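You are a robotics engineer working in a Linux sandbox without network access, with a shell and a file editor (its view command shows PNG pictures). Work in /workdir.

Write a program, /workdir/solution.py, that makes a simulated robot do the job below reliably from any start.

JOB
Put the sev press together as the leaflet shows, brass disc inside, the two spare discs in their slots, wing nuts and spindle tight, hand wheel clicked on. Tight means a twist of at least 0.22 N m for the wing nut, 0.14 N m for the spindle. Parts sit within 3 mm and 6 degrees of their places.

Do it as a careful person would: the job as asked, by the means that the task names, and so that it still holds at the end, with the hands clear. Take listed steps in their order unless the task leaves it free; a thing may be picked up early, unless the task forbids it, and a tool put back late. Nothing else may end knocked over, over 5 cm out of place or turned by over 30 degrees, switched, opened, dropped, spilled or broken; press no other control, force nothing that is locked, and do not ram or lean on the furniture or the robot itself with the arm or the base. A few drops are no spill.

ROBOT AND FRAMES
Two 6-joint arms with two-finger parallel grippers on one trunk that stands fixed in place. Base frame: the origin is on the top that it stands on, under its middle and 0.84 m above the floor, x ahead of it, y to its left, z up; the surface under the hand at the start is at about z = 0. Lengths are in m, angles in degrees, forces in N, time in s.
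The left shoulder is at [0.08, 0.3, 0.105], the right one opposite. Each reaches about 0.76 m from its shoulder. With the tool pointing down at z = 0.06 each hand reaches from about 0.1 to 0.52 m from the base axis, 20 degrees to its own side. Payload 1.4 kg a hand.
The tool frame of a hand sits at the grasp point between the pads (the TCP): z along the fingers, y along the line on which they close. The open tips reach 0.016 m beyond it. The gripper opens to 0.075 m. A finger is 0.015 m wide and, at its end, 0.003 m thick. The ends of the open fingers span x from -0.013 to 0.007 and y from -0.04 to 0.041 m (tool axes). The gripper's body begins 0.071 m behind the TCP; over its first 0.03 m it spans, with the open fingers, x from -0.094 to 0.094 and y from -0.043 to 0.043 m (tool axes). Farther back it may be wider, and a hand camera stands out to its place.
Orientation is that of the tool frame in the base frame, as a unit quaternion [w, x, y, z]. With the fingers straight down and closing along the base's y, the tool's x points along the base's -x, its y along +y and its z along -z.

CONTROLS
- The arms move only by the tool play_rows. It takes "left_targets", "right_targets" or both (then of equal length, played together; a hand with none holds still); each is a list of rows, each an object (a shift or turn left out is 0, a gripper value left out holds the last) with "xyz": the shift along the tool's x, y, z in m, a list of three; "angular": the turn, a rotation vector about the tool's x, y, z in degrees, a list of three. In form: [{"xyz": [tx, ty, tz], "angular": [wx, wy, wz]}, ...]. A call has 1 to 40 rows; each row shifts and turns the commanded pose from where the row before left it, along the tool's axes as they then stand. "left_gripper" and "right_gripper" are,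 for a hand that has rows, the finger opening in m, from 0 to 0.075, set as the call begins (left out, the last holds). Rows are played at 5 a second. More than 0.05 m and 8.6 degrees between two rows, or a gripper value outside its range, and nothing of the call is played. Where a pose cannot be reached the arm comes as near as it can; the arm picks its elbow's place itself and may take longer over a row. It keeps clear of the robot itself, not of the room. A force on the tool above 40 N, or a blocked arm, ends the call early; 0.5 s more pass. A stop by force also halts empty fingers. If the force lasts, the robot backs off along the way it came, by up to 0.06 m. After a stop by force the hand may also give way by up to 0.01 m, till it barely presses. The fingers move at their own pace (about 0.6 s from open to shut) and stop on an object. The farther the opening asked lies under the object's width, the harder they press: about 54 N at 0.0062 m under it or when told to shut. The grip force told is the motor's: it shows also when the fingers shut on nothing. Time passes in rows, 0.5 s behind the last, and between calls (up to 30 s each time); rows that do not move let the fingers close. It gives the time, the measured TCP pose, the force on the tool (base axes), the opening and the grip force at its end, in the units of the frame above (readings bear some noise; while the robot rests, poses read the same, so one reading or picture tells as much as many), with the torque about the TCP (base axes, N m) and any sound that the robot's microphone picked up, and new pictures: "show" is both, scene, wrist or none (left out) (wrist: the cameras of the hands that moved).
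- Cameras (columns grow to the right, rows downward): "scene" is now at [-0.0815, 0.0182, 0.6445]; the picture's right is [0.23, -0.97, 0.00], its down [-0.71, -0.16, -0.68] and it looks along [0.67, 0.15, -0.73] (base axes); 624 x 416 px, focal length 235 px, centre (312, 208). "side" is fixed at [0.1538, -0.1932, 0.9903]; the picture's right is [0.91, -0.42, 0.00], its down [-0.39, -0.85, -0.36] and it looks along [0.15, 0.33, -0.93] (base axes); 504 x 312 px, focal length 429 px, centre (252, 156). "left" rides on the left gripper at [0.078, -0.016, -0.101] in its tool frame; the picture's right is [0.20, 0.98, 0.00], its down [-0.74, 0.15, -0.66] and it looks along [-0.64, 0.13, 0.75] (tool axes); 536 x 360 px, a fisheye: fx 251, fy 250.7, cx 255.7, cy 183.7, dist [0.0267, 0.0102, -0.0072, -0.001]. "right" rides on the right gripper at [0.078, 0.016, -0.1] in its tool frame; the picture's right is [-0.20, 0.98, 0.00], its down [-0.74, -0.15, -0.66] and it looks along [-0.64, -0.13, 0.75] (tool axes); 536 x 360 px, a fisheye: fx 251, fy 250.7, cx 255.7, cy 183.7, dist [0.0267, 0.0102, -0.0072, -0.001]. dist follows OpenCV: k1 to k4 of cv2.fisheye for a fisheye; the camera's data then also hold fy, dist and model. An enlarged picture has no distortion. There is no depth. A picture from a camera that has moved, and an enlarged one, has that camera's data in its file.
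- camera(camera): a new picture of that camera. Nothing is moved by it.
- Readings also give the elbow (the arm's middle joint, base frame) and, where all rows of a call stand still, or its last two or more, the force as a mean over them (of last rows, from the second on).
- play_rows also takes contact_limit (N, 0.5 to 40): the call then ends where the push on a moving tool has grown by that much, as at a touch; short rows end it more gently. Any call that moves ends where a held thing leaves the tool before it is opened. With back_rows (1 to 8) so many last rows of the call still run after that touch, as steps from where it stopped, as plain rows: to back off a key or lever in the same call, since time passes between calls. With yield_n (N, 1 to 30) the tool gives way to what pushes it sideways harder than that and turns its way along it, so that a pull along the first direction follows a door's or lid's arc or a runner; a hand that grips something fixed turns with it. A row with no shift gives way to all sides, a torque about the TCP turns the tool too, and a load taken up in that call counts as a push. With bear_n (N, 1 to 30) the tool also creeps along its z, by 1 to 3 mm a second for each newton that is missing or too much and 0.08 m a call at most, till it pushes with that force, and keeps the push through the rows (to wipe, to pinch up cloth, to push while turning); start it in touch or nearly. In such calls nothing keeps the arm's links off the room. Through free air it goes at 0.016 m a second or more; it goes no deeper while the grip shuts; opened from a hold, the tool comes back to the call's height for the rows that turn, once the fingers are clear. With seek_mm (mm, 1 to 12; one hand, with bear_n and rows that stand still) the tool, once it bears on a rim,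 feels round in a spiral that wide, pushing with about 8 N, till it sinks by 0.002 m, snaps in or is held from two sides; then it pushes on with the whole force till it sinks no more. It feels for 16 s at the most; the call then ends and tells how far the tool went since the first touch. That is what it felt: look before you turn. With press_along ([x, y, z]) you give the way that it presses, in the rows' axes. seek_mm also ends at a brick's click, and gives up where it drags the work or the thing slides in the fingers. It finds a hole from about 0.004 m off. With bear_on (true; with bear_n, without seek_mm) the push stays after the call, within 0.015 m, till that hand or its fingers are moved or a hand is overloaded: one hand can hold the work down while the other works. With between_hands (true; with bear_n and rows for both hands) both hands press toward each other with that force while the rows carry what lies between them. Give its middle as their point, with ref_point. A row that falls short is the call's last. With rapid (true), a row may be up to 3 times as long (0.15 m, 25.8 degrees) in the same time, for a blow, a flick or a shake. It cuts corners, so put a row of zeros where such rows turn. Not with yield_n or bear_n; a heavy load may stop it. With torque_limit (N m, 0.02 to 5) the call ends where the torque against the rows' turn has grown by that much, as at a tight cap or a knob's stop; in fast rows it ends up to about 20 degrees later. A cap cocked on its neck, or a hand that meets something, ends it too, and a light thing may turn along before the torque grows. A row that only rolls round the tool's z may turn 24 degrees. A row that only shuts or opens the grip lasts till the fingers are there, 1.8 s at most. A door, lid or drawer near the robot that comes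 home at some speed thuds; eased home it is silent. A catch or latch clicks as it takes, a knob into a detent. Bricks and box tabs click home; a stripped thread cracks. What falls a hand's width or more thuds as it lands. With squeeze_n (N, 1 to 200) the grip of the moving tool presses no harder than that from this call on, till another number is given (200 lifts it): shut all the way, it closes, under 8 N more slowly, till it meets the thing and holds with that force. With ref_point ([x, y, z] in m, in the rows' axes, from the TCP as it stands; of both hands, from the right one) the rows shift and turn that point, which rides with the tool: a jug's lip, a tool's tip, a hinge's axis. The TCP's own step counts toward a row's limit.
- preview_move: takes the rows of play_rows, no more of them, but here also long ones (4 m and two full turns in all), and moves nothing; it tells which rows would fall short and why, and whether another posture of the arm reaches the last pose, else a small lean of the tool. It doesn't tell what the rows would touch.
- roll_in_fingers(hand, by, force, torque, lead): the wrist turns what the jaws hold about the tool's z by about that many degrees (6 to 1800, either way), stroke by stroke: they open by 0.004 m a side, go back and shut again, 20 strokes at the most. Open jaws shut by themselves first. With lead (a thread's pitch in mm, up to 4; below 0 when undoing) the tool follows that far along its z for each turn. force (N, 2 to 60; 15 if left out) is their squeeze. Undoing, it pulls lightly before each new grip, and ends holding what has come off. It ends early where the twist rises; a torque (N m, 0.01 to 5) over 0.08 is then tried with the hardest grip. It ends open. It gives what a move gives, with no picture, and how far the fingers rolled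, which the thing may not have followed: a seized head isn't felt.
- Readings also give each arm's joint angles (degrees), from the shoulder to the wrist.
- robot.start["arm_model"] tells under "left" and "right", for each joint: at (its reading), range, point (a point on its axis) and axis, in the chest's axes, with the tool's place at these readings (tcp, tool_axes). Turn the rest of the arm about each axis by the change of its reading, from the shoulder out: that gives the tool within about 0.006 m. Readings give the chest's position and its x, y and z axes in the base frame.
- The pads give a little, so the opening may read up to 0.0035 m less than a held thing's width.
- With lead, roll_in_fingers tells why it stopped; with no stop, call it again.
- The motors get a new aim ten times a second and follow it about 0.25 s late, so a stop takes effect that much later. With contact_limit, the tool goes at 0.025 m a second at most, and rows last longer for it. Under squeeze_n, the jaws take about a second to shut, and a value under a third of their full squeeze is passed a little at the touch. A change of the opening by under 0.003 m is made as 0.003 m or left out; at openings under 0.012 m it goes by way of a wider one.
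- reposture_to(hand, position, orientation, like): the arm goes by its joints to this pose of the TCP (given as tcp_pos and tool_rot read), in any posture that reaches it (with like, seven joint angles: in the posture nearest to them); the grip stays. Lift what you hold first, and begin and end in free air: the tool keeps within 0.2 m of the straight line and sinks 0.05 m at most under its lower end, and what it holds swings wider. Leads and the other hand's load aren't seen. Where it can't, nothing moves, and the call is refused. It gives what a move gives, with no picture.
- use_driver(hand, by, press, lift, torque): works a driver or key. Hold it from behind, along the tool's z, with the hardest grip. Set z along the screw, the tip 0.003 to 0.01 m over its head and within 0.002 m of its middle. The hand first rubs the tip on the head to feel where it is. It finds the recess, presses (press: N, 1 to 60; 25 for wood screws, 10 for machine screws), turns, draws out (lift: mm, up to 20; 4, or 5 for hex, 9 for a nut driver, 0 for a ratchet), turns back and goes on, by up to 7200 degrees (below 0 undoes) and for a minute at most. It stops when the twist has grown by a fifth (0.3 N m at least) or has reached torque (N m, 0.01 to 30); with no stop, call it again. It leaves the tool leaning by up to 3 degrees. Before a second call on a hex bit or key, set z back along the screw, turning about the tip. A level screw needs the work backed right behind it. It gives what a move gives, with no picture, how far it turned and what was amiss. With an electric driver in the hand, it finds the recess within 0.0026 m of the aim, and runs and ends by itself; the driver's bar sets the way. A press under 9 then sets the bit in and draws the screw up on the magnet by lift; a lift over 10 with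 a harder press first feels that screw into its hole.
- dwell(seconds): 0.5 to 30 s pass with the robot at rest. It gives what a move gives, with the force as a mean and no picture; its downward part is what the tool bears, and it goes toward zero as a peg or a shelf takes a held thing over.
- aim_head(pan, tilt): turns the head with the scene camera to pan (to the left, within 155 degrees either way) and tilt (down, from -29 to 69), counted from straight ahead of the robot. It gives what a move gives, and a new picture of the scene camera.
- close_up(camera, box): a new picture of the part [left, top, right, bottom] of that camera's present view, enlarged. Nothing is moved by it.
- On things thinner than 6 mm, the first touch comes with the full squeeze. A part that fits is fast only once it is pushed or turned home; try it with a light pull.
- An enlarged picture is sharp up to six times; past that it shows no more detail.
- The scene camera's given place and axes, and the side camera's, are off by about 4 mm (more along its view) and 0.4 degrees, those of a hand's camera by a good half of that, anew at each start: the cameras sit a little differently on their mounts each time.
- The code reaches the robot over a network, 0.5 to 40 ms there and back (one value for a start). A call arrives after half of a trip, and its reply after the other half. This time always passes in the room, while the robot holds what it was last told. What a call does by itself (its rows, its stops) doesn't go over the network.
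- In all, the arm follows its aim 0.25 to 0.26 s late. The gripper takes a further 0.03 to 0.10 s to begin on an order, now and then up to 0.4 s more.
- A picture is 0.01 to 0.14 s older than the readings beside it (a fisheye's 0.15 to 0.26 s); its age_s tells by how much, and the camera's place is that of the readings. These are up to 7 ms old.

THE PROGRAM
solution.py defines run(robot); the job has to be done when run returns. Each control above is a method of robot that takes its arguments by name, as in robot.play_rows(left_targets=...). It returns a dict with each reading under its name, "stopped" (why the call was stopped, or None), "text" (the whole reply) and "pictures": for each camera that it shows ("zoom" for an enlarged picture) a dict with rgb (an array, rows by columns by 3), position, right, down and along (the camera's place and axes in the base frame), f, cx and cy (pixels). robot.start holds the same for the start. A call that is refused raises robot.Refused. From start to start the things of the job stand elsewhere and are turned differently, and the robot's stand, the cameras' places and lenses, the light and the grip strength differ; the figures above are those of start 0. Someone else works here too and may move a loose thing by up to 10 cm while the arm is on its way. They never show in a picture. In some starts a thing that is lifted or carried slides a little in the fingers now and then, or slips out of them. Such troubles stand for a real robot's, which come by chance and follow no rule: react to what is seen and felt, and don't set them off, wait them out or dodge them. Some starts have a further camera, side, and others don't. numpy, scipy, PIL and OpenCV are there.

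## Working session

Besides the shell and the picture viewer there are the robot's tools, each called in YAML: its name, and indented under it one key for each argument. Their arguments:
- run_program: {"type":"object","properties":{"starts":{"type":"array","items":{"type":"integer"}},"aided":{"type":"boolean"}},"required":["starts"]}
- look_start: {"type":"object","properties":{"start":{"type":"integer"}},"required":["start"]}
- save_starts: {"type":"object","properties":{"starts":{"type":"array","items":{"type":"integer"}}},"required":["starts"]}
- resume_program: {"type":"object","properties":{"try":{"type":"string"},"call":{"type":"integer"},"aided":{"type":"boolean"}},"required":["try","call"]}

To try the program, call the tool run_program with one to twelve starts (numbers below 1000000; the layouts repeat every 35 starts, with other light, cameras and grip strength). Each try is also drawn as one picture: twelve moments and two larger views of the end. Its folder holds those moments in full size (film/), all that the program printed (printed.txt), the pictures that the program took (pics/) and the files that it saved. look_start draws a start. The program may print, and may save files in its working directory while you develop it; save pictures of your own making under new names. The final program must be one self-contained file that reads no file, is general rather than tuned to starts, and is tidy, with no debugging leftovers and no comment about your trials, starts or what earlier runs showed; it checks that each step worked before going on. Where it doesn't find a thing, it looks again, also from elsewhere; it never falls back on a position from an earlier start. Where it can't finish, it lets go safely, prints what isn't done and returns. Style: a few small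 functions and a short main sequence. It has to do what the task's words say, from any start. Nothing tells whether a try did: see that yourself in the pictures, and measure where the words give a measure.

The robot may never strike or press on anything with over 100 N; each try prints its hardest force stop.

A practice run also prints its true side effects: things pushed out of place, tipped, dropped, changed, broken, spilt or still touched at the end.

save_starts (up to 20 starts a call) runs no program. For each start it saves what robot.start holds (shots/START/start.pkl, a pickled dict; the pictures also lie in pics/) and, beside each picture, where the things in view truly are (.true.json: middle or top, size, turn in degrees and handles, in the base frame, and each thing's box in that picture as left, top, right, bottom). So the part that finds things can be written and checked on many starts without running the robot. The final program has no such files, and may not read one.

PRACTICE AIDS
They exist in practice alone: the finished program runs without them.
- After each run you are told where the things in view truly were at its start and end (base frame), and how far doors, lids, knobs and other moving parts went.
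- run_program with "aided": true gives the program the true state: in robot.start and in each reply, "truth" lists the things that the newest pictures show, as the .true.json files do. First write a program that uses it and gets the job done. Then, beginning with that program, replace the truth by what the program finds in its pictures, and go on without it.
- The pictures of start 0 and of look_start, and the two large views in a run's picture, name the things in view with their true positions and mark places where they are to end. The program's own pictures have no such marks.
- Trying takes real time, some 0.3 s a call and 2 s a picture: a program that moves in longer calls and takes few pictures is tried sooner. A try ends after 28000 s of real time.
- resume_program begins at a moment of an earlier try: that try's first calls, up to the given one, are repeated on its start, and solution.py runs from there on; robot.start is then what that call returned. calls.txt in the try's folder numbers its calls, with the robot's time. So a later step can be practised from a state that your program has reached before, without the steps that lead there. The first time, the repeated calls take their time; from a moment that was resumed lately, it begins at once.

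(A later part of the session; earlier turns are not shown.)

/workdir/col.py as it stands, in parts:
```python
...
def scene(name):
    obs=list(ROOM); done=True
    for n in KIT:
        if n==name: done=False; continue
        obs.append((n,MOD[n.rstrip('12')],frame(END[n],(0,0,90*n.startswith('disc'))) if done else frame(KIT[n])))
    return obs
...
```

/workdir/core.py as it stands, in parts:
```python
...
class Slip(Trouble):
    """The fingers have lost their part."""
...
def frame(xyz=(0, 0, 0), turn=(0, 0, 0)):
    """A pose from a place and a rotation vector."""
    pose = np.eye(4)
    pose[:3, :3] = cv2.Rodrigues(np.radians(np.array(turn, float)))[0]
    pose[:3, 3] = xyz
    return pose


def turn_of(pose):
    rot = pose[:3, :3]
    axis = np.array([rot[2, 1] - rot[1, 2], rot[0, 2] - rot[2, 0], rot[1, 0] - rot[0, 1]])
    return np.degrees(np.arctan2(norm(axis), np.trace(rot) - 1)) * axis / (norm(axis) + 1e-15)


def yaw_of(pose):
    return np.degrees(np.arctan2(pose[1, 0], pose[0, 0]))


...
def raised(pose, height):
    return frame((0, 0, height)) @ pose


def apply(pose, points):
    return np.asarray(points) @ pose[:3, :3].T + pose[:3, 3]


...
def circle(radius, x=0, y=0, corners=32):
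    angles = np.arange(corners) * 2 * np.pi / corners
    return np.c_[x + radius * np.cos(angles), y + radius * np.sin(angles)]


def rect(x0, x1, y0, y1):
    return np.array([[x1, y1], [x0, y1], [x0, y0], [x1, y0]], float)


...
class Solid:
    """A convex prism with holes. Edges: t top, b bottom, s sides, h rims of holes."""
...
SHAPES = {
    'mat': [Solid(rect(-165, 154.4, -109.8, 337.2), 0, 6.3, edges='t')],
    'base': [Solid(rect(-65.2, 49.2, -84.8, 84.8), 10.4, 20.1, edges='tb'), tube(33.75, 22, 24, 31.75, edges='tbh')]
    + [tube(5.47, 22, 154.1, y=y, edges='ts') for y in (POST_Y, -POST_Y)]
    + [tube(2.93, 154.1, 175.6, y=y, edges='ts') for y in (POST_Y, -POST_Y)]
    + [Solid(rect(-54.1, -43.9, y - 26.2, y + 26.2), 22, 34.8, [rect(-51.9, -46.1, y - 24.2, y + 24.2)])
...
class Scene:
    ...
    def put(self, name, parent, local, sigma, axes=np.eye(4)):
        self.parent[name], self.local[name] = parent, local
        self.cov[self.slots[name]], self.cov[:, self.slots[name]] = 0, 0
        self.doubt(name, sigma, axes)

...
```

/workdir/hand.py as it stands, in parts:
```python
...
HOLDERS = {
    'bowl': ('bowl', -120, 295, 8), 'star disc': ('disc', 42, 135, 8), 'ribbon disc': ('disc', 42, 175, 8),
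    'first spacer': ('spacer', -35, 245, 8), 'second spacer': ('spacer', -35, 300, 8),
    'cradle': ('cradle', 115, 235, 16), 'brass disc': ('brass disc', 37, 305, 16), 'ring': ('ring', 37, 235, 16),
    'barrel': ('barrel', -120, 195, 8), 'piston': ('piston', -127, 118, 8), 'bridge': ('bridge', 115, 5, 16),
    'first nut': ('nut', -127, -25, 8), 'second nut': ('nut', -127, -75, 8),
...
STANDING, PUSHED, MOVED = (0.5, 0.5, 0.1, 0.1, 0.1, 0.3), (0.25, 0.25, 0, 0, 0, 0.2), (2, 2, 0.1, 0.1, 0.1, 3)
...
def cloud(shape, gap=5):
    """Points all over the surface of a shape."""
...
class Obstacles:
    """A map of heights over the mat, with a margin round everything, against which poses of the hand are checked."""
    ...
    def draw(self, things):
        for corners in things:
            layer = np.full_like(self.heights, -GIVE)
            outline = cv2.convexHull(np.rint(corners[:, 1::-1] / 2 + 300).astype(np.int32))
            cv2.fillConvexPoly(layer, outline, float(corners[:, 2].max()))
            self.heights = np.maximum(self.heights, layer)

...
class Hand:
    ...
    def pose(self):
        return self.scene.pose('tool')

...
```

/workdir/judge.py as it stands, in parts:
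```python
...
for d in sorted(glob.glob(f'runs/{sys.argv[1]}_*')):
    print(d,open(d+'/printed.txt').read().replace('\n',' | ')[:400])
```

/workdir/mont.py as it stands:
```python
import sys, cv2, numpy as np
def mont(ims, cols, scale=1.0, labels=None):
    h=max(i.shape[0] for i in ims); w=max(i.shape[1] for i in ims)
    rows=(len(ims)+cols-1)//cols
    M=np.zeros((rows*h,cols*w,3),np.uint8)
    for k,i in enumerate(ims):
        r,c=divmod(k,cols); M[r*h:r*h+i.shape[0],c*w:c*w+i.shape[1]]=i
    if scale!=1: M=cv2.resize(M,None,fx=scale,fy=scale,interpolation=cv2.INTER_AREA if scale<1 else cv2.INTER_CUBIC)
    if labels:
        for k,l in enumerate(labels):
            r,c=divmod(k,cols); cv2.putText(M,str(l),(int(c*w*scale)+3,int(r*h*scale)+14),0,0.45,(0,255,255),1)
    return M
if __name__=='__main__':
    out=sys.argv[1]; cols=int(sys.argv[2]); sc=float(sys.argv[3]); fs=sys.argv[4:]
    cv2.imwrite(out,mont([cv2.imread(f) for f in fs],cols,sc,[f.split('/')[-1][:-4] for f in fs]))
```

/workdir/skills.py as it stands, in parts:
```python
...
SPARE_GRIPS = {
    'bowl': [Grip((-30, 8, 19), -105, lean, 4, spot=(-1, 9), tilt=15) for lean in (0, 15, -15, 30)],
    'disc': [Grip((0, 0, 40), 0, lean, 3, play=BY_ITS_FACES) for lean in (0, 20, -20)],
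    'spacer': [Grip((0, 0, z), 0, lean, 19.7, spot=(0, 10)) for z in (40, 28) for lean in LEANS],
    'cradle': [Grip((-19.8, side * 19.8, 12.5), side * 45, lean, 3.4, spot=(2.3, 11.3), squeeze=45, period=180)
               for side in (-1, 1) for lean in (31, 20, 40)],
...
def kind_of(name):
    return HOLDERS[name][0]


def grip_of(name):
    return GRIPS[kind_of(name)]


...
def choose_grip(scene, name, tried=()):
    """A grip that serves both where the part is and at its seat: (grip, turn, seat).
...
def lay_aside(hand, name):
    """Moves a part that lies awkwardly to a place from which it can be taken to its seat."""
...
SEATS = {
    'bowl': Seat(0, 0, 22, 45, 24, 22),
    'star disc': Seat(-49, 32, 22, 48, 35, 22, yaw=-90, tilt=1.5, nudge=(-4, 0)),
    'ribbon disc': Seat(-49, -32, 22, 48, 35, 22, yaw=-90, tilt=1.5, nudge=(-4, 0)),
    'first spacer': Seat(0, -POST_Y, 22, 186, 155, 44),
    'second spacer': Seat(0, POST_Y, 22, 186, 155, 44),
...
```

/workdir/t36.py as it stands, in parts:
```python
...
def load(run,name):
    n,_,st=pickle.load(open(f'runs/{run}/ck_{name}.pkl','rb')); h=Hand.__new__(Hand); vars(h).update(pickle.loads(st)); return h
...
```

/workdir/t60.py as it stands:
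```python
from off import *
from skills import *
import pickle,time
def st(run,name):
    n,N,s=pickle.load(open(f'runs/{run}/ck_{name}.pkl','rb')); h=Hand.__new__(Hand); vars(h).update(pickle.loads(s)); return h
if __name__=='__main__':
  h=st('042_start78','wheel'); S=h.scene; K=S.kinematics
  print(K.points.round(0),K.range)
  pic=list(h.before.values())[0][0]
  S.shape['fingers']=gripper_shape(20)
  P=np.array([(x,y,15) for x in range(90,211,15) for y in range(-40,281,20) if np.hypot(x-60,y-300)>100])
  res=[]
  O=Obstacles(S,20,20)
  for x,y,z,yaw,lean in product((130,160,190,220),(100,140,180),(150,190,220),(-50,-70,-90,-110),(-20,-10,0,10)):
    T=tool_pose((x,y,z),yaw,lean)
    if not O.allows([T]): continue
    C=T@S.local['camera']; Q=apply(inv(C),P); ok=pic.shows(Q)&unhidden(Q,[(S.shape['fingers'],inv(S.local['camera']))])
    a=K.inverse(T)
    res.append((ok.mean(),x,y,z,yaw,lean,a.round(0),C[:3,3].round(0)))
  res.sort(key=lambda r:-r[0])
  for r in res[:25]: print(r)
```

```bash
cd /workdir && cat hand.py
```

```text
from core import *

# --------------------------------------------------------------------- the kit

DOWN = np.diag([-1.0, 1, -1, 1])
CAMERA_BODY = [Solid(circle(19, 88, -18, 8), -131, -93), Solid(rect(-15, 88, -20, 6), -142, -112)]
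# The underside of a wrist motor, and the room that the elbow and these motors need toward the wall and the table.
MOTOR, MOTOR_ROOM = [tube(28, -28, -20)], np.array([(0, 84, -45), (0, 50, -45), (0, 50, -45)])

# What the hand keeps out of, in the mat's axes. The finger tips may graze the ground by GIVE.
MAT_TOP, GIVE = 8, 2.5
MAT = [Solid(rect(-166, 155, -111, 338), 0, MAT_TOP - GIVE)]
FLOUR_BOWL = [Solid(rect(-200, 400, -500, -150), 0, 90)]
STANDS = ([Solid(rect(x - half, x + half, y + side - 4, y + side + 4), 0, 17)
           for x, y, half, gap in ((37, 235, 29, 14), (37, 305, 23, 14), (115, 235, 25, 40), (115, 5, 25, 40))
           for side in (-gap, gap)]
          + [Solid(rect(14, 70, y - 7, y + 7), 0, 23) for y in (135, 175)]
          + [Solid(circle(radius, -35, y), 0, top) for y, radius, top in ((185, 12, 37), (245, 7, 22), (300, 7, 22))])
LEAFLET = [Solid(rect(185 + height / 4, 600, -60, 400), 0, height + 40) for height in range(0, 200, 40)]

# Each part's shape and its holder on the mat, where it is looked for first.
HOLDERS = {
    'bowl': ('bowl', -120, 295, 8), 'star disc': ('disc', 42, 135, 8), 'ribbon disc': ('disc', 42, 175, 8),
    'first spacer': ('spacer', -35, 245, 8), 'second spacer': ('spacer', -35, 300, 8),
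    'cradle': ('cradle', 115, 235, 16), 'brass disc': ('brass disc', 37, 305, 16), 'ring': ('ring', 37, 235, 16),
    'barrel': ('barrel', -120, 195, 8), 'piston': ('piston', -127, 118, 8), 'bridge': ('bridge', 115, 5, 16),
    'first nut': ('nut', -127, -25, 8), 'second nut': ('nut', -127, -75, 8),
    'spindle': ('spindle', -35, 185, 9), 'wheel': ('wheel', -127, 42, 8)}

# Uncertainties of a pose: along and about x, y and z.
STANDING, PUSHED, MOVED = (0.5, 0.5, 0.1, 0.1, 0.1, 0.3), (0.25, 0.25, 0, 0, 0, 0.2), (2, 2, 0.1, 0.1, 0.1, 3)
SLID, LOOSE = np.array([1.5, 0.4, 1.5, 1.5, 3, 3]), np.array([3, 3, 3, 8, 8, 8])
# Grades of a model's fit to a picture, and how many pixels away an edge is sought in each round of fitting.
PRESENT, FAIR, SURE, CLEAR = 0.33, 0.42, 0.5, 0.7
REACHES = (5, 4, 3, 2.5, 2, 1.5, 1.5)


def floor_at(name, pose):
    """The height at which a thing stands at this place: in its holder, on the mat or beside it."""
    floor = MAT_TOP if (MAT[0].planes @ (*pose[:2, 3], 1, 1) < 0).all() else 0
    if name == 'base':
        return floor - MAT_TOP
    return HOLDERS[name][3] if norm(pose[:2, 3] - HOLDERS[name][1:3]) < 12 else floor


# ------------------------------------------------------------- moving the hand

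def tool_pose(point, yaw, lean, tilt=0):
    """The tool at a point, turned by yaw, with its fingers swung forward by lean and to the left by tilt."""
    return frame(point, (0, 0, yaw)) @ frame(turn=(tilt, 0, 0)) @ frame(turn=(0, -lean, 0)) @ DOWN


def above(pose, height):
    """The tool drawn up from a grip, in the plane of its pads."""
    up = np.array([0, 0, 1]) - pose[2, 1] * pose[:3, 1]
    return frame(height * up / norm(up)) @ pose


def cloud(shape, gap=5):
    """Points all over the surface of a shape."""
    points = []
    for solid in shape:
        ticks = [np.linspace(a, b, 2 + int((b - a) / gap)) for a, b in zip(solid.corners.min(0), solid.corners.max(0))]
        grid = np.stack(np.meshgrid(*ticks), -1).reshape(-1, 3)
        depth, *holes = ((grid @ planes[:, :3].T + planes[:, 3]).max(1) for planes in (solid.planes, *solid.holes))
        points += [grid[(depth < 0.5) & (depth > -gap) & (np.min([-depth, *holes], 0) > -0.5)], solid.corners]
    return np.concatenate(points)


class Obstacles:
    """A map of heights over the mat, with a margin round everything, against which poses of the hand are checked."""

    def __init__(self, scene, width, margin, without=()):
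        self.kinematics, self.offsets, self.to_mat = scene.kinematics, scene.offsets, inv(scene.pose('mat'))
        carried = [name for name in scene.shape if scene.parent[name] == 'tool' and name != 'fingers']
        self.points = np.concatenate([cloud(gripper_shape(width) + gripper_shape(max(width - 15, 0)) + CAMERA_BODY)]
                                     + [apply(scene.local[name], cloud(scene.shape[name])) for name in carried])
        self.motor, self.heights = cloud(MOTOR, 8), np.full((700, 700), -GIVE, np.float32)
        self.draw(apply(self.to_mat @ scene.pose(name), solid.corners) for name in scene.shape
                  if name not in ('fingers', 'mat', *carried, *without) for solid in scene.shape[name])
        disc = cv2.getStructuringElement(cv2.MORPH_ELLIPSE, (margin // 2 * 2 + 1,) * 2)
        self.heights = cv2.dilate(self.heights, disc) + margin * (self.heights > 0).astype(np.float32)
        self.draw(solid.corners for solid in MAT + FLOUR_BOWL + LEAFLET + STANDS * ('stands' not in without))
        wall, trunk = rect(-500, 1500, scene.wall - margin / 2, 1500), circle(40 + margin)
        self.draw(apply(self.to_mat, at_height(outline, 900)) for outline in (wall, trunk))

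    def draw(self, things):
        for corners in things:
            layer = np.full_like(self.heights, -GIVE)
            outline = cv2.convexHull(np.rint(corners[:, 1::-1] / 2 + 300).astype(np.int32))
            cv2.fillConvexPoly(layer, outline, float(corners[:, 2].max()))
            self.heights = np.maximum(self.heights, layer)

    def clear(self, points):
        points = apply(self.to_mat, points)
        cells = np.rint(points[:, :2] / 2 + 300).astype(int).clip(0, 699)
        return (points[:, 2] > self.heights[cells[:, 0], cells[:, 1]]).all()

    def clear_for(self, pose):
        return self.clear(apply(pose, self.points))

    def reached(self, poses):
        """Whether the arm reaches all the poses, with its joints clear."""
        angles = None
        for pose in poses:
            angles = self.kinematics.inverse(pose, angles)
            if angles is None:
                return False
            low, high = self.kinematics.range.T + self.offsets
            motors = self.kinematics.motors(angles)
            joints = np.concatenate([motors + MOTOR_ROOM, *(motors[1:, None] + self.motor)])
            if ((angles < low + 1.5).any() or (angles > high - 1.5).any() or not self.clear(joints)
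                    or norm(apply(pose, CAMERA_BODY[0].centre) - self.kinematics.points[1]) < 80):
                return False
        return True

    def allows(self, poses):
        return all(map(self.clear_for, poses)) and self.reached(poses)


def detour(pose, chance):
    """A random pose above and behind a pose, partly turned toward an easy posture of the arm."""
    point = pose[:3, 3] + (chance.uniform(-80, 10), chance.uniform(-40, 20), 0)
    point[2] = chance.uniform(point[2], max(point[2], 270))
    easy = tool_pose(point, np.degrees(np.arctan2(point[1] - 300, point[0] - 60)), 35)
    return frame(point - pose[:3, 3]) @ pose @ frame(turn=turn_of(inv(pose) @ easy) * min(1, chance.uniform(0, 1.3)))


def chained(stops, step):
    return [pose for a, b in zip(stops, stops[1:]) if apart(a, b) > 0.01 for pose in between(a, b, step)]


def route(scene, width, goal):
    """A short, free way from the tool's pose to the goal, as a list of stops. Only its ends may be tight."""
    start, chance = scene.pose('tool'), np.random.default_rng(0)
    ways = [[start, raised(start, a), raised(goal, b), goal] for a in (0, 40, 80, 120) for b in (0, 40, 80, 120)]
    ways += [[start, detour(start, chance), detour(goal, chance), goal] for _ in range(300)]
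    ways.sort(key=lambda stops: sum(map(apart, stops, stops[1:])))
    for margin, end_margin in ((20, 5), (12, 3), (6, 0)):
        wide, tight = Obstacles(scene, width, margin), Obstacles(scene, width, end_margin)
        for stops in ways:
            poses = chained(stops, 12)
            ends = [min(apart(pose, start), apart(pose, goal)) for pose in poses]
            if (all((wide if end > 70 else tight).clear_for(pose) for pose, end in zip(poses, ends) if end > 15)
                    and wide.reached([pose for pose, end in zip(poses, ends) if end > 15])):
                return stops[1:]
    raise Trouble('no free way')


class Hand:
    """The left arm with its camera. Poses are true poses in the room, as the scene knows them."""

    def __init__(self, robot):
        self.robot, self.held, self.grip, self.seat, self.heard = robot, None, None, None, ''
        self.lost, self.before, self.bare, self.tried = set(), {}, None, []
        self.scene = Scene(Kinematics(robot.start), ['mat', 'base', *HOLDERS])
        self.note(robot.start)
        mount = inv(self.reading) @ Picture(robot.start['pictures']['left']).pose
        self.scene.put('camera', 'tool', mount, (1.3, 1.3, 2.5, 0.25, 0.25, 0.25))

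    def note(self, reply):
        """Takes in new readings; what was learnt about the old posture fades with the way moved."""
        scene = self.scene
        self.reply, self.reading, self.width = reply, read_pose(reply), reply['left_grip_width'] * 1000
        self.aim, self.heard = self.reading, self.heard + str(reply.get('heard', ''))
        angles = scene.kinematics.inverse(self.reading, scene.angles)
        kept, slot = np.exp(-np.abs(angles - scene.angles).max() / 20), scene.slots['tool']
        scene.angles, scene.shape['fingers'] = angles, gripper_shape(self.width)
        scene.local['tool'] = frame(scene.local['tool'][:3, 3] * kept, turn_of(scene.local['tool']) * kept)
        scene.cov[slot] *= kept
        scene.cov[:, slot] *= kept
        scene.doubt('tool', np.array([0.5, 0.5, 0.5, 0.3, 0.3, 0.3]) * np.sqrt(1 - kept ** 2))

    @property
    def pose(self):
        return self.scene.pose('tool')

    @property
    def shot(self):
        """The last picture, and the camera's pose over the mat."""
        return self.seen[0], inv(self.scene.pose('mat')) @ self.scene.pose('camera')

    def as_read(self, pose):
        """What the readings will tell when the tool truly is at this pose."""
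        scene = self.scene
        angles = scene.kinematics.inverse(pose @ inv(scene.local['tool']), scene.angles)
        if angles is None:
            raise Trouble('out of reach')
        return scene.kinematics.forward(angles - scene.offsets)[0]

    def play(self, poses, width=None, rest=0, touching=False, wait=0, **options):
        """One row to each pose, between rows of waiting and of rest. Returns why it stopped early, or None.

        The arm is soft: in touch, its aim stays beyond where it has got to. A touch may shift the base.
        A stop where no touch is meant ends the step.
        """
        read = [self.aim] + [self.as_read(pose) for pose in poses]
        read[1:] = [pose for a, b in zip(read, read[1:]) for pose in between(a, b, 48, 8.5)]
        steps = [inv(a) @ b for a, b in zip(read, read[1:])]
        rows = [{'xyz': list(step[:3, 3] / 1000), 'angular': list(turn_of(step))} for step in steps]
        rows = [{}] * wait + rows + [{}] * rest
        if touching:
            self.scene.doubt('base', PUSHED)
        if width is not None:
            options['left_gripper'] = float(np.clip(width, 0, 75)) / 1000
        for first in range(0, len(rows), 40):
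            self.note(self.robot.play_rows(left_targets=rows[first:first + 40], **options))
            self.check_hold()
            if self.reply['stopped'] and not touching:
                raise Trouble('the arm has met something')
            if self.reply['stopped'] or 'out of reach' in self.reply['text']:
                return self.reply['stopped'] or 'out of reach'
        if touching:
            self.aim = read[-1]

    def check_hold(self):
        if self.held and (self.width < 0.5 * self.grip.width or 'left the tool' in str(self.reply['stopped'])):
            self.lose(self.held)
            raise Slip('it has slipped from the fingers')

    def lose(self, name):
        """A lost part counts as standing below where it was last, till it is found."""
        last = inv(self.scene.pose('mat')) @ self.scene.pose(name)
        self.scene.put(name, 'mat', frame((*last[:2, 3], floor_at(name, last)), (0, 0, yaw_of(last))), MOVED)
        self.held = None
        self.lost.add(name)

    def move(self, *stops, step=30, **options):
        return self.play(chained([self.pose @ inv(self.reading) @ self.aim, *stops], step), **options)

    def approach(self, goal, points, within=0.6, slack=1.0, tries=7):
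        """Comes down on the goal in shrinking steps, steering the points (tool axes) to their places there."""
        middle = np.mean(points, 0)
        for _ in range(tries):
            miss = apply(goal, points) - apply(self.pose, points)
            step, turn = miss.mean(0), turn_of(inv(self.pose) @ goal)
            if norm(miss[:, :2], axis=1).max() < within and -slack < step[2] < 1 and norm(turn) < 1.2:
                return True
            step *= (0.9, 0.9, 0.6 * (step[2] < 0 or step[2] > 1))
            steer = 0.9 if norm(turn) > 0.6 or len(points) > 1 else 0
            self.move(frame(step) @ self.pose @ frame(middle, steer * turn) @ frame(-middle))
        return False

    def travel(self, goal, width=None):
        """Goes to a pose through free air."""
        short = self.move(*route(self.scene, max(self.width, width or 0), goal), width=width, rest=1)
        if short and apart(self.pose, goal) > 20:
            raise Trouble('out of reach')

    def pictures(self, *spots):
        """The hand camera's picture, and an enlarged one round each (point, radius)."""
        taken = [Picture(self.robot.camera(camera='left')['pictures']['left'])]
        for point, radius in spots:
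            seen = apply(inv(self.scene.pose('camera')), point)
            half = np.clip(radius * taken[0].focal / norm(seen), 40, 150)
            centre = taken[0].project(seen).clip(half, taken[0].size - half)
            box = np.r_[centre - half, centre + half].astype(int).tolist()
            taken.append(Picture(self.robot.close_up(camera='left', box=box)['pictures']['zoom']))
        return taken

    def look(self, *spots, reaches=REACHES):
        """Takes pictures and brings the scene up to date. Returns how well each body fits."""
        scene, self.seen = self.scene, self.pictures(*spots)
        names = [name for name in scene.shape if name != 'fingers']
        if self.held:
            self.follow_held()
        moves = scene.chain('camera')[1][3:]
        unsure = np.sqrt(np.linalg.eigvalsh(moves @ scene.cov @ moves.T).max())
        if unsure > 0.8:
            scene.aim_camera(self.seen[0], names, min(3 * unsure, 8))
            reaches = (8, 6, *reaches)
        self.fits = scene.update(self.seen, names, reaches)
        return self.fits

    def trial(self, name, pose, sigma, axes=np.eye(4)):
        """How well a guess at a body's pose on its parent can be fitted to the last pictures, and the fitted pose."""
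        scene = deepcopy(self.scene)
        scene.put(name, scene.parent[name], pose, sigma, axes)
        return scene.update(self.seen, [name], REACHES).get(name, 0), scene.local[name]

    def choose(self, name, poses, sigma):
        """Of several guesses at a body's pose on its parent, keeps the one that fits best."""
        self.fits[name], pose = max((self.trial(name, pose, sigma) for pose in poses), key=lambda tried: tried[0])
        self.scene.put(name, self.scene.parent[name], pose, sigma)

    def follow_held(self):
        """Where the held part fits poorly, tries whether it has moved in the fingers."""
        scene, name, axes, play = self.scene, self.held, self.grip.axes, self.grip.play
        usual = deepcopy(scene).update(self.seen, [name], REACHES).get(name, 0)
        if usual < CLEAR:
            guesses = [scene.local[name], *best_of(scene.slides(self.seen[0], name, axes, play[5] == 1), 8, 9)]
            tried = [self.trial(name, pose, SLID * play, axes) for pose in guesses]
            fit, pose = max(tried, key=lambda item: item[0] - 0.003 * apart(item[1], guesses[0]))
            if fit > max(usual + 0.1, SURE):
                scene.put(name, 'tool', pose, SLID * play / 2, axes)


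# --------------------------------------------------------- surveying the table

def find_kit(hand):
    """Finds the mat and the base with the head camera, turning the head if they don't show."""
    scene, data = hand.scene, hand.robot.start['pictures']['scene']
    for pan in (15, 35, -5, None):
        picture = Picture(data)
        score, pose = max(search(picture, picture.pose, SHAPES['base'][:1] + SHAPES['mat'], frame((360, 120, 0)), 200,
                                 range(-21, 22, 3), 4), key=lambda fit: fit[0])
        if score > 0.45:
            break
        if pan is None:
            raise Trouble('the press base is not in sight')
        data = hand.robot.aim_head(pan=pan, tilt=50)['pictures']['scene']
    scene.put('mat', None, pose, (10, 10, 0.5, 0.1, 0.1, 1.5))
    scene.put('base', 'mat', np.eye(4), STANDING)
    scene.shape.update(mat=SHAPES['mat'], base=SHAPES['base'])
    scene.wall = apply(pose, SHAPES['mat'][0].corners)[:, 1].max()
    for name, (kind, *place) in HOLDERS.items():
        scene.put(name, 'mat', frame(place), STANDING)
        scene.shape[name] = SHAPES[kind]


def gauge_camera(hand):
    """Learns how the camera sits on the hand from the outline of the open fingers."""
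    scene = hand.scene
    shapes, scene.shape = scene.shape, {'fingers': finger_outline(hand.width)}
    scene.update(hand.pictures((apply(hand.pose, (0, 0, 5)), 60)), ['fingers'], (10, 8, 6, 4, 3, 2, 1.5, 1.5))
    scene.shape = shapes


def find_wall(hand):
    """The side wall runs along x beyond the mat. Where its foot doesn't show, it counts as touching the mat."""
    scene, picture = hand.scene, hand.seen[0]
    view, corners = inv(scene.pose('camera')), apply(scene.pose('mat'), SHAPES['mat'][0].corners)
    along, across = np.arange(-60, 200, 2) + corners[:, 0].min(), np.arange(6, 90) + corners[:, 1].max()
    lines = apply(view, np.stack([*np.meshgrid(along, across), np.zeros((len(across), len(along)))], -1))
    scores = picture.agreement(lines, picture.normals(lines[30], np.tile(view[:3, 0], (len(along), 1))))
    scene.wall = across[scores.argmax()] - 2 if scores.max() > 0.4 else across[0]


VIEWS = [tool_pose((-100, 140, 180), -20, 10), tool_pose((-70, 240, 165), 0, 3), tool_pose((-90, 10, 150), -65, 8)]


def near_view(scene):
    """The view of the bare table between the mat and the robot, in the mat's axes like the others."""
    return inv(scene.pose('mat')) @ tool_pose((175, 160, 150), -50, 0)


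def view_from(hand, view, width=None):
    hand.travel(hand.scene.pose('mat') @ view, width)
    return hand.look()


def survey(hand):
    """Looks over the kit from several sides, which also gauges the arm, and notes how the table before it looks."""
    hand.look()
    view_from(hand, VIEWS[1])
    find_wall(hand)
    view_from(hand, VIEWS[0])
    view_from(hand, VIEWS[2])
    with suppress(Trouble):
        view_from(hand, near_view(hand.scene), 20)
        hand.bare = hand.shot
```

```bash
cd /workdir && P=runs/046_start84/pics && python mont.py tmp/a.png 3 0.8 $P/256_zoom.png $P/266_zoom.png $P/273_left.png $P/276_zoom.png $P/284_zoom.png $P/293_zoom.png
```

```text
(no output)
```

View /workdir/tmp/a.png

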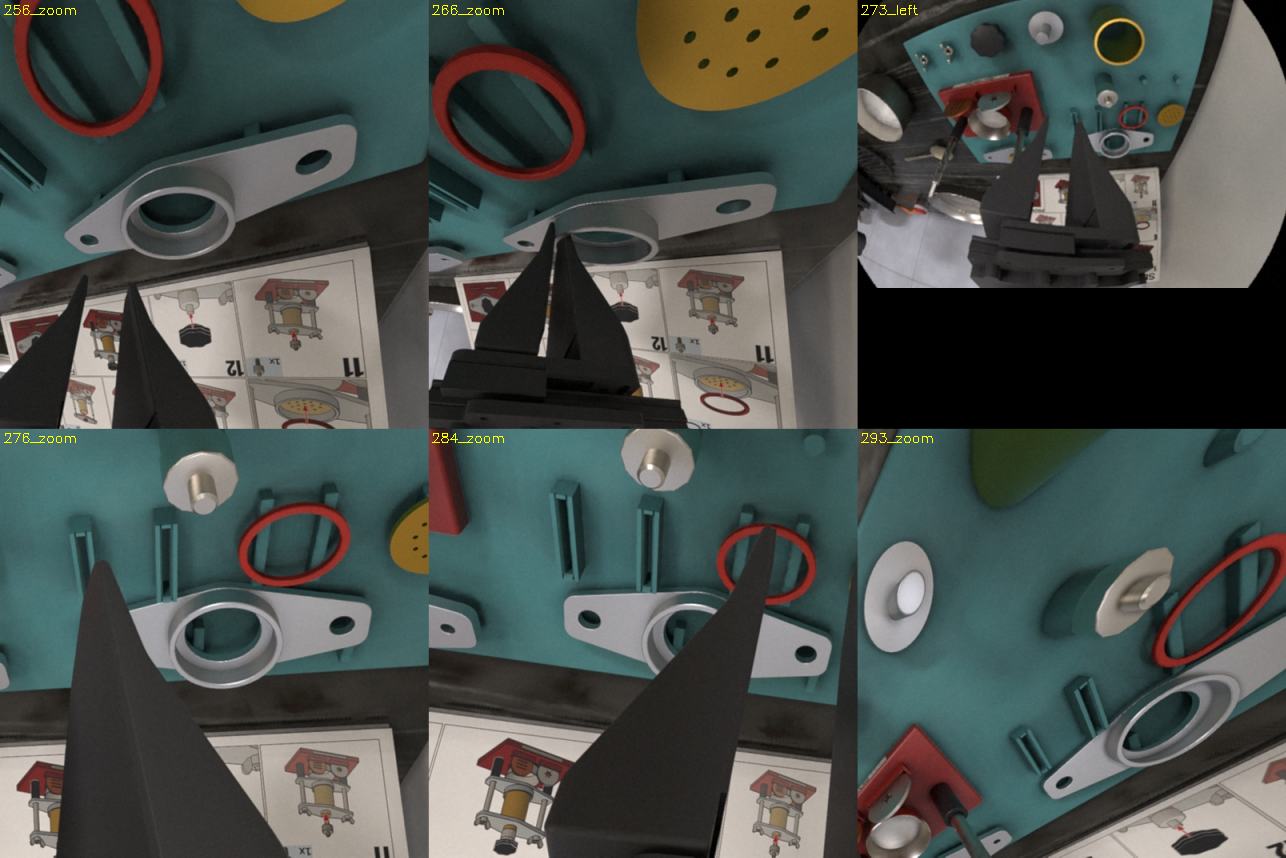

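```bash
cd /workdir; for b in 038 039 040 041 042 046; do for d in runs/${b}_start*; do grep -H -E "slipped|missed|moved in|not where|no room|not in sight|does not|met some|no free|out of reach" $d/printed.txt | sed 's/\/printed.txt//; s/runs\///' | cut -c1-110 | uniq -c; done; done
```

```text
      1 038_start28:barrel: it has slipped from the fingers
      1 038_start30:first spacer: it has slipped from the fingers
      1 038_start30:second spacer: it has slipped from the fingers
      1 038_start31:spindle: the spindle does not get tight
      1 038_start31:spindle: the spindle is not where it was thought to be
      1 038_start31:STOP 1115 out of reach
      2 038_start31:spindle: the spindle is not in sight
      1 038_start31:Stopped: the spindle is not in sight.
      1 038_start32:bowl: it has slipped from the fingers
      1 038_start32:wheel: it has slipped from the fingers
      1 038_start33:wheel: the wheel does not click on
      1 038_start36:second spacer: it has slipped from the fingers
      1 038_start36:brass disc: it has slipped from the fingers
      1 039_start41:second spacer: it has slipped from the fingers
      1 039_start44:second spacer: no free way
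      1 041_start62:piston: the piston is not where it was thought to be
      1 041_start67:wheel: it has slipped from the fingers
      1 041_start68:piston: the piston is not where it was thought to be
      1 041_start69:ring: the fingers have missed the ring
      1 041_start69:ring: the ring is not where it was thought to be
      1 042_start73:bridge: it has slipped from the fingers
      4 042_start73:bridge: no room to take the bridge
      1 042_start73:Stopped: no room to take the bridge.
      2 042_start74:second nut: it has slipped from the fingers
      1 042_start78:cradle: the fingers have missed the cradle
      1 042_start78:wheel: it has slipped from the fingers
      4 042_start78:wheel: the wheel is not in sight
      1 042_start78:Stopped: the wheel is not in sight.
      1 042_start81:second nut: it has slipped from the fingers
      4 042_start81:second nut: no room to take the second nut
      1 042_start81:Stopped: no room to take the second nut.
      1 046_start82:cradle: it has slipped from the fingers
      1 046_start82:spindle: it has slipped from the fingers
      1 046_start84:cradle: it has slipped from the fingers
      4 046_start84:cradle: no room to take the cradle
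      1 046_start84:Stopped: no room to take the cradle.
      1 046_start85:cradle: it has slipped from the fingers
      1 046_start89:bridge: it has slipped from the fingers
      1 046_start90:cradle: the fingers have missed the cradle
      1 046_start91:cradle: the fingers have missed the cradle
      1 046_start91:barrel: the base is not where it was thought to be
      1 046_start92:wheel: the wheel is not where it was thought to be
      1 046_start93:star disc: the star disc does not sit right
```

```bash
cd /workdir && grep -n "def gripper_shape" -A22 core.py; grep -n "SHAPES = " -A48 core.py; cat off.py; cat dbg.py
```

```text
161:def gripper_shape(width):
162-    cuts = [(14.5, -5, 2.5), (-1, -18, 5), (-13, -29, 7.2), (-48, -58, 22), (-62, -75, 28)]
163-    solids = [Solid(rect(-94, 6, -43, 43), -92, -68, edges=''), Solid(circle(31, -44, 0, 12), -200, -92, edges='')]
164-    for side in (1, -1):
165-        layers = [rect(far, 7.3, *sorted([side * width / 2, side * (width / 2 + thick)])) for _, far, thick in cuts]
166-        solids += [Solid(layers[k + 1], cuts[k + 1][0], cuts[k][0], top=layers[k], edges='') for k in range(4)]
167-        solids.append(Solid(rect(-94, 22, *sorted([side * width / 2, side * (width / 2 + 28)])), -72, -62, edges=''))
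168-    return solids
169-
170-
171-def finger_outline(width):
172-    line = np.array([(-46.13, 1.93, -31.82), (-18.29, 0, -0.87), (-4.72, 0, 15.03), (6.95, -0.28, 14.19),
173-                     (6.99, 2.52, 14.1), (7.35, 7.11, -12.99), (7.1, 20.78, -45.02)])
174-    return [Wire((line + (0, width / 2, 0)) * (1, side, 1)) for side in (1, -1)]
175-
176-
177-POST_Y = 62
178-UPRIGHT = frame(turn=(90, 0, 0))
179-WING = np.array([(6, 1.1), (10.8, 2.6), (17.2, 11.3), (17.2, 16.1), (16.1, 19.8), (9.7, 19.8), (6, 10.8)])
180-SHAPES = {
181-    'mat': [Solid(rect(-165, 154.4, -109.8, 337.2), 0, 6.3, edges='t')],
182-    'base': [Solid(rect(-65.2, 49.2, -84.8, 84.8), 10.4, 20.1, edges='tb'), tube(33.75, 22, 24, 31.75, edges='tbh')]
183-    + [tube(5.47, 22, 154.1, y=y, edges='ts') for y in (POST_Y, -POST_Y)]
180:SHAPES = {
181-    'mat': [Solid(rect(-165, 154.4, -109.8, 337.2), 0, 6.3, edges='t')],
182-    'base': [Solid(rect(-65.2, 49.2, -84.8, 84.8), 10.4, 20.1, edges='tb'), tube(33.75, 22, 24, 31.75, edges='tbh')]
183-    + [tube(5.47, 22, 154.1, y=y, edges='ts') for y in (POST_Y, -POST_Y)]
184-    + [tube(2.93, 154.1, 175.6, y=y, edges='ts') for y in (POST_Y, -POST_Y)]
185-    + [Solid(rect(-54.1, -43.9, y - 26.2, y + 26.2), 22, 34.8, [rect(-51.9, -46.1, y - 24.2, y + 24.2)])
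186-       for y in (32, -32)],
187-    'bowl': [Solid(circle(30.1), 2.2, 26.3, [circle(35.2)], top=circle(36.05), edges='tbs'),
188-             tube(28.85, 0, 3.1, edges='t')],
189-    'disc': [tube(25.5, -1.5, 1.5, pose=raised(UPRIGHT, 25.5))],
190-    'spacer': [tube(9.88, 0.9, 50, 6.15)],
191-    'cradle': [Solid(lozenge(31.1, 14.2), 0.2, 5.6, [circle(20.1), circle(6.3, 0, POST_Y), circle(6.3, 0, -POST_Y)]),
192-               tube(29.76, 5.6, 18.5, 26.4)],
193-    'brass disc': [tube(25.42, 0, 3)],
194-    'ring': [tube(25.5, 0.7, 3.9, 21.4)],
195-    'barrel': [tube(25.48, 0, 69, 22.2)],
196-    'piston': [tube(20.95, 1.2, 14.1), tube(7.02, 14.1, 53.9)],
197-    'bridge': [Solid(lozenge(27.85, 13.9), 0, 7.5, [circle(3.8, 0, POST_Y), circle(3.8, 0, -POST_Y)]),
198-               tube(12.65, 7.5, 17.5, 6.7)],
199-    'nut': [tube(7.28, 0, 10.8, 3.7)] + [Solid(WING, -1.6, 1.6, pose=spin(a) @ UPRIGHT) for a in (0, 180)],
200-    'spindle': [tube(6, 0, 29.3, edges=''), tube(13.84, 29.3, 47.3, corners=12), tube(4.9, 47.3, 59.5)],
201-    'wheel': [Solid(circle(1, corners=48) * (22.5 + 1.1 * np.cos(np.arange(48) * np.pi / 3))[:, None], 9.75, 21.2),
202-              tube(10, 0, 9.75, edges='bs')],
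203-}
204-
205-
206-# -------------------------------------------------------------------- pictures
207-
208-class Picture:
209-    """A camera's picture with its lens, and the direction of the edges in it."""
210-
211-    def __init__(self, data):
212-        self.data, self.focal = data, data['f']
213-        rgb = data['rgb'].astype(np.float32)
214-        self.image = cv2.GaussianBlur(rgb * (100 / rgb.mean()), (0, 0), 0.7)
215-        self.size = np.array(rgb.shape[1::-1])
216-        u, _, vt = np.linalg.svd(np.array([data['right'], data['down'], data['along']]).T)
217-        self.pose = frame(np.array(data['position']) * 1000)
218-        self.pose[:3, :3] = u @ vt
219-        soft = cv2.GaussianBlur(self.image, (0, 0), 1.2)
220-        slope = (cv2.Sobel(soft, -1, 1, 0) + 1j * cv2.Sobel(soft, -1, 0, 1)) / 8
221-        self.grain = np.pad((slope ** 2).sum(2) / ((np.abs(slope) ** 2).sum(2) + 10), 1)
222-
223-    def project(self, points):
224-        """Pixels of points that are given in the camera's axes."""
225-        data, flat, depth = self.data, points[..., :2], points[..., 2]
226-        if data.get('model') == 'fisheye':
227-            radius = norm(flat, axis=-1) + 1e-9
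228-            angle = np.arctan2(radius, depth)
# offline: redo a look, back-project pixels
import pickle,glob,sys
from hand import *
import hand as H
np.set_printoptions(precision=2,suppress=True,linewidth=200)
def redo(run,k,update=True,fix=None):
    d=pickle.load(open(sorted(glob.glob(f'runs/{run}*/ov/{int(k):03d}.pkl'),key=len)[0],'rb'))
    h=Hand.__new__(Hand); h.held=None; vars(h).update(pickle.loads(d['before']))
    S=h.scene
    if isinstance(h.held,tuple):
        import skills; h.held=h.held[0]; h.grip=skills.grip_of(h.held)
    S.shape['base']=SHAPES['base']
    for n in HOLDERS:
        if n in S.shape: S.shape[n]=SHAPES[HOLDERS[n][0]]
    pics=[Picture(p) for p in d['pics']]
    h.pictures=lambda *a: pics; h.seen=pics
    if fix: fix(h)
    if update: Hand.look(h,**d['kw'])
    return h,pics
def ray(h,pic,uv,to='base'):
    C=inv(h.scene.pose(to))@h.scene.pose('camera'); d=pic.data
    v=np.array([(uv[0]-d['cx'])/d['f'],(uv[1]-d['cy'])/d['f'],1]); return C[:3,3],C[:3,:3]@v
def at_z(h,pic,uv,z,to='base'):
    o,v=ray(h,pic,uv,to); return o+v*(z-o[2])/v[2]
def over(h,pic,uv,xy,to='base'):
    o,v=ray(h,pic,uv,to); t=((np.array(xy)-o[:2])@v[:2])/(v[:2]@v[:2]); return o+v*t
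# development helpers: overlays, truth comparison, saving state
import pickle, time, sys, os
import hand as H
import skills as K
from skills import *
from mont import mont
np.set_printoptions(precision=2,suppress=True,linewidth=200)
N=[0]; T0=time.time(); CUR=[None]
def overlay(scene,pic,names=None):
    im=pic.data['rgb'][...,::-1].copy(); im=cv2.convertScaleAbs(im,alpha=max(1,95/im.mean()))
    view=inv(scene.pose('camera'))
    for n,(P,_) in scene.visible_edges(pic,names or list(k for k in scene.shape if k!='fingers'),5).items():
        for u,v in (pic.project(apply(view@scene.pose(n),P))-.5).round().astype(int): im[v,u]=(255,0,255)
    return im
def rel(scene,name,to='base'):
    E=inv(scene.pose(to))@scene.pose(name); return np.r_[E[:3,3],turn_of(E)]
def vec(E): return np.r_[E[:3,3],turn_of(E)]
def state(hand,skip=('before',)):
    return pickle.dumps({k:v for k,v in vars(hand).items() if k not in('robot','seen','reply',*skip)})
def log(*a): print(*a,file=open('trace.txt','a'))
def fmt(v,n=1): return '['+' '.join(f'{x:.{n}f}' for x in v)+']'
_look=Hand.look; _play=Hand.play
def look(self,*a,**k):
    before=state(self); p0=self.pose; f=_look(self,*a,**k); N[0]+=1; os.makedirs('ov',exist_ok=True); S=self.scene; n=CUR[0]
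    pickle.dump(dict(before=before,pics=[p.data for p in self.seen],kw=k),open(f'ov/{N[0]:03d}.pkl','wb'))
    who=sys._getframe(1).f_code.co_name; who=sys._getframe(2).f_code.co_name if who in('see','look_at_seat','fit_at','seated') else who
    print(f"look {N[0]} {who} t={self.reply['time']:.0f} d={vec(inv(p0)@self.pose)}",' '.join(f'{n[:3]+n[-2:]}:{v*100:.0f}' for n,v in sorted(f.items())),file=open('looks.txt','a'))
    if n: log(f"   look {N[0]} {who} {n} fit {f.get(n,0):.2f} base {f.get('base',0):.2f} at {fmt(rel(S,n))}", f"inhand {fmt(np.r_[apply(S.local[n],K.grip_of(n).point)-K.grip_of(n).spot,turn_of(S.local[n]@K.grip_of(n).tool)])}" if S.parent[n]=='tool' else '')
    return f
def play(self,poses,width=None,rest=0,**k):
    st='RAISED'
    try: st=_play(self,poses,width,rest,**k)
    finally:
        S=self.scene; r=self.reply; n=self.held or 'tool'
        who=sys._getframe(1).f_code.co_name; who=sys._getframe(2).f_code.co_name if who in('move','swing') else who
        log(f"#{self.robot.n} t{r['time']:.0f} {who} n{len(poses)} {n} {fmt(rel(S,n))} miss {fmt((self.pose-poses[-1])[:3,3]) if len(poses) else ''} w{self.width:.1f}/{r['left_grip_force']:.0f} F{fmt(r['left_wrist_force'])} Tz{r['left_wrist_torque'][2]}",(st or '')[:60],r['stopped'] if st=='RAISED' else '',r.get('heard',''))
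    if st and 'torque grew' not in st: print('STOP',self.robot.n,st[:90])
    return st
class Proxy:
    def __init__(s,r,n=0): s.r=r; s.n=n; s.truth=None; s.start=r.start; s.Refused=r.Refused
    def __getattr__(s,k):
        def f(**a):
            s.n+=1; r=getattr(s.r,k)(**a)
            if r.get('truth') and k=='camera': s.truth=r['truth']
            return r
        return f
def checkpoint(h,name):
    CUR[0]=name.replace('rel_',''); pickle.dump((h.robot.n,N[0],state(h,())),open(f'ck_{name}.pkl','wb')); log('=====',name,h.robot.n,f'real {time.time()-T0:.0f}')
def restore(robot,path):
    n,N[0],st=pickle.load(open(path,'rb')); h=Hand.__new__(Hand); h.lost=set(); h.before={}; vars(h).update(pickle.loads(st)); h.robot=Proxy(robot,n); h.reply=robot.start
    for k in HOLDERS: h.scene.shape[k]=SHAPES[HOLDERS[k][0]]
    return h
_persist=K.persist
def persist(h,name):
    checkpoint(h,name); _persist(h,name); line=f"{name} #{h.robot.n} t{h.reply['time']:.0f} {fmt(rel(h.scene,name))} {h.fits.get(name,0):.2f}"; log('DONE',line)
    if h.robot.truth: log('TRUTH',[(t['name'],t['centre'],t['foot_top_z'],t['tilt']) for t in h.robot.truth if t.get('tilt')])
_release=K.release
def release(h,parent):
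    if h.held=='piston': checkpoint(h,'rel_piston')
    _release(h,parent)
def install():
    K.release=release; Hand.look=look; Hand.play=play; K.persist=persist
def go(robot,FROM=None,FIRST='bowl',LAST='wheel'):
    install()
    if not FROM and LAST=='wheel': return K.run(Proxy(robot))
    if FROM: h=restore(robot,f'/workdir/runs/{FROM}/ck_{FIRST}.pkl')
    else: h=Hand(Proxy(robot)); find_kit(h); gauge_camera(h); survey(h)
    L=list(SEATS)
    try:
        for n in L[L.index(FIRST):L.index(LAST)+1]: persist(h,n)
    except Trouble as t: return print('FAILED',n,t)
    checkpoint(h,L[min(L.index(LAST)+1,14)])
```

```bash
cd /workdir && cat > t70.py <<'E'
# Monte Carlo: a part lands roughly upright near its holder or along its way; is there a grip?
from t60 import *
import skills as K, sys
from multiprocessing import Pool
def ground(S,name):
    O=Obstacles(S,0,0,[name,'stands']); 
    true=[Solid(rect(x-half,x+half,y+side-2,y+side+2),0,16) for x,y,half,gap in ((37,235,27,14),(37,305,21,14),(115,235,23,40),(115,5,23,40)) for side in (-gap,gap)]+[Solid(rect(16,68,y-5,y+5),0,21) for y in (135,175)]+[Solid(circle(r,-35,y),0,t) for y,r,t in ((185,10,35),(245,5,20),(300,5,20))]+[Solid(rect(-165,154,-110,337),0,8)]
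    O.draw(s.corners for s in true); return np.maximum(O.heights,0)
def land(S,name,H,rng):
    kind=kind_of(name); hx,hy=HOLDERS[name][1:3]; sx,sy=SEATS[name].pose[:2,3]; P=cloud(SHAPES[kind],3)
    while True:
        t=rng.uniform(0,1)**1.5; xy=np.array([hx+(sx-hx)*t,hy+(sy-hy)*t])+rng.normal(0,18,2); yaw=rng.normal(0,20)
        best=None
        for rx,ry in product(range(-12,13,3),repeat=2):
            T=frame((*xy,0),(0,0,yaw))@frame(turn=(rx,ry,0)); Q=apply(T,P); c=np.rint(Q[:,:2]/2+300).astype(int)
            z=(H[c[:,0],c[:,1]]-Q[:,2]).max()
            if best is None or z<best[0]: best=(z,raised(T,z))
        if best[0]<32 and np.hypot(xy[0]-hx,xy[1]-hy)>10: return best[1]
def aside(S,name):
    class H: pass
    h=H(); h.scene=S; g=K.grasp
    def stop(*a): raise Slip('ok')
    K.grasp=stop
    try: K.lay_aside(h,name)
    except Slip: return True
    except Trouble: return False
    finally: K.grasp=g
def one(a):
    name,seed=a; rng=np.random.default_rng(seed); run=f'042_start{(70,71,72,75,76,77,79,80)[seed%8]}'
    S=st(run,name).scene; T=land(S,name,ground(S,name),rng); S.put(name,'mat',T,STANDING); t=time.time()
    r='direct' if choose_grip(S,name) else 'aside' if aside(S,name) else 'NONE'
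    return r,T[:3,3].round(0),turn_of(T).round(0),round(time.time()-t,1)
def main(names,n=40):
    for name in names:
        with Pool(2) as p: R=p.map(one,[(name,s) for s in range(n)])
        print(name,{k:sum(r[0]==k for r in R) for k in ('direct','aside','NONE')},'max s',max(r[3] for r in R),flush=True)
        for r in R:
            if r[0]=='NONE' and '-v' in sys.argv: print('    ',*r)
if __name__=='__main__': main([a for a in sys.argv[1:] if a[0]!='-'])
E
export OMP_NUM_THREADS=1 OPENBLAS_NUM_THREADS=1; time timeout 550 python t70.py cradle bridge -v
```

```text
cradle {'direct': 39, 'aside': 0, 'NONE': 1} max s 0.5
     NONE [ 37. 100.  21.] [0. 0. 5.] 0.4
bridge {'direct': 35, 'aside': 0, 'NONE': 5} max s 0.8
     NONE [78.  3. 13.] [-2. -6. 10.] 0.5
     NONE [ 63. -24.  20.] [  0.   0. -19.] 0.5
     NONE [140.  -6.  16.] [ 0. 12. -5.] 0.5
     NONE [83.  4. 15.] [ -2. -12.  14.] 0.5
     NONE [87. -0. 15.] [  2. -12. -12.] 0.5
real	0m11.668s
user	0m18.609s
sys	0m2.086s
```

```bash
cd /workdir && cat > t71.py <<'E'
from t70 import *
import json
if __name__=='__main__':
  for run in ('042_start70','042_start75'):
    S=st(run,'cradle').scene; print(run,vec(S.pose('mat')) if 0 else S.pose('mat')[:3,3],yaw_of(S.pose('mat')),'wall',S.wall)
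    for y in range(185,231,5):
        row=''
        for x in range(80,126,5):
            for yaw in (0,8):
                S.put('cradle','mat',frame((x,y,16),(0,0,yaw)),STANDING); c=choose_grip(S,'cradle')
                row+='.' if not c else 'U' if c[0] is grip_of('cradle') else str(SPARE_GRIPS['cradle'].index(c[0]))
            row+=' '
        print(y,row)
E
export OMP_NUM_THREADS=1 OPENBLAS_NUM_THREADS=1; time timeout 550 python t71.py; ls shots | head -50; python - <<'E'
import json,glob
for s in (14,):
    for f in glob.glob(f'/workdir/shots/{s}/pics/*side.true.json')+glob.glob(f'/workdir/shots/{s}/pics/*scene.true.json'):
        d=json.load(open(f)); d=d if isinstance(d,list) else d.get('things',d)
        for t in d:
            if t['name'] in('press base','disc cradle'): print(f,t['name'],t.get('centre'),t.get('yaw'),{k:v for k,v in t.items() if k in('turn','turn_deg')})
E
```

```text
042_start70 [377.71  80.99  -0.04] 0.23991748871776003 wall 444.37990191770353
185 UU UU UU UU UU UU UU UU UU UU 
190 UU UU UU UU UU UU UU UU UU UU 
195 UU UU UU UU UU UU UU UU UU UU 
200 UU UU UU UU UU UU UU UU UU UU 
205 UU UU UU UU UU UU UU UU UU UU 
210 UU UU UU UU UU UU UU UU UU UU 
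215 UU UU UU UU UU UU UU UU UU UU 
220 UU UU UU UU UU UU UU UU UU UU 
225 UU UU UU UU UU UU UU UU UU UU 
230 UU UU UU UU UU UU UU UU UU UU 
042_start75 [369.21  75.23  -0.18] 7.81426235509471 wall 448.44902826189275
185 UU UU UU UU UU UU UU UU UU UU 
190 UU UU UU UU UU UU UU UU UU UU 
195 UU UU UU UU UU UU UU UU UU UU 
200 UU UU UU UU UU UU UU UU UU UU 
205 UU UU UU UU UU UU UU UU UU UU 
210 UU UU UU UU UU UU UU UU UU UU 
215 UU UU UU UU UU UU UU UU UU UU 
220 UU UU UU UU UU UU UU UU UU UU 
225 UU UU UU UU UU UU UU UU UU UU 
230 UU UU UU UU UU UU UU UU UU UU 
0
1
10
11
12
13
14
15
16
17
18
19
2
20
21
22
23
24
25
26
27
28
29
3
30
31
32
33
34
35
36
37
38
39
4
5
6
7
8
9
/workdir/shots/14/pics/000_side.true.json press base [0.358, 0.175, 0.092] -87.0 {}
/workdir/shots/14/pics/000_side.true.json disc cradle [0.47, 0.415, 0.026] -87.0 {}
/workdir/shots/14/pics/000_scene.true.json press base [0.358, 0.175, 0.092] -87.0 {}
/workdir/shots/14/pics/000_scene.true.json disc cradle [0.47, 0.415, 0.026] -87.0 {}
real	0m10.010s
user	0m9.923s
sys	0m0.080s
```

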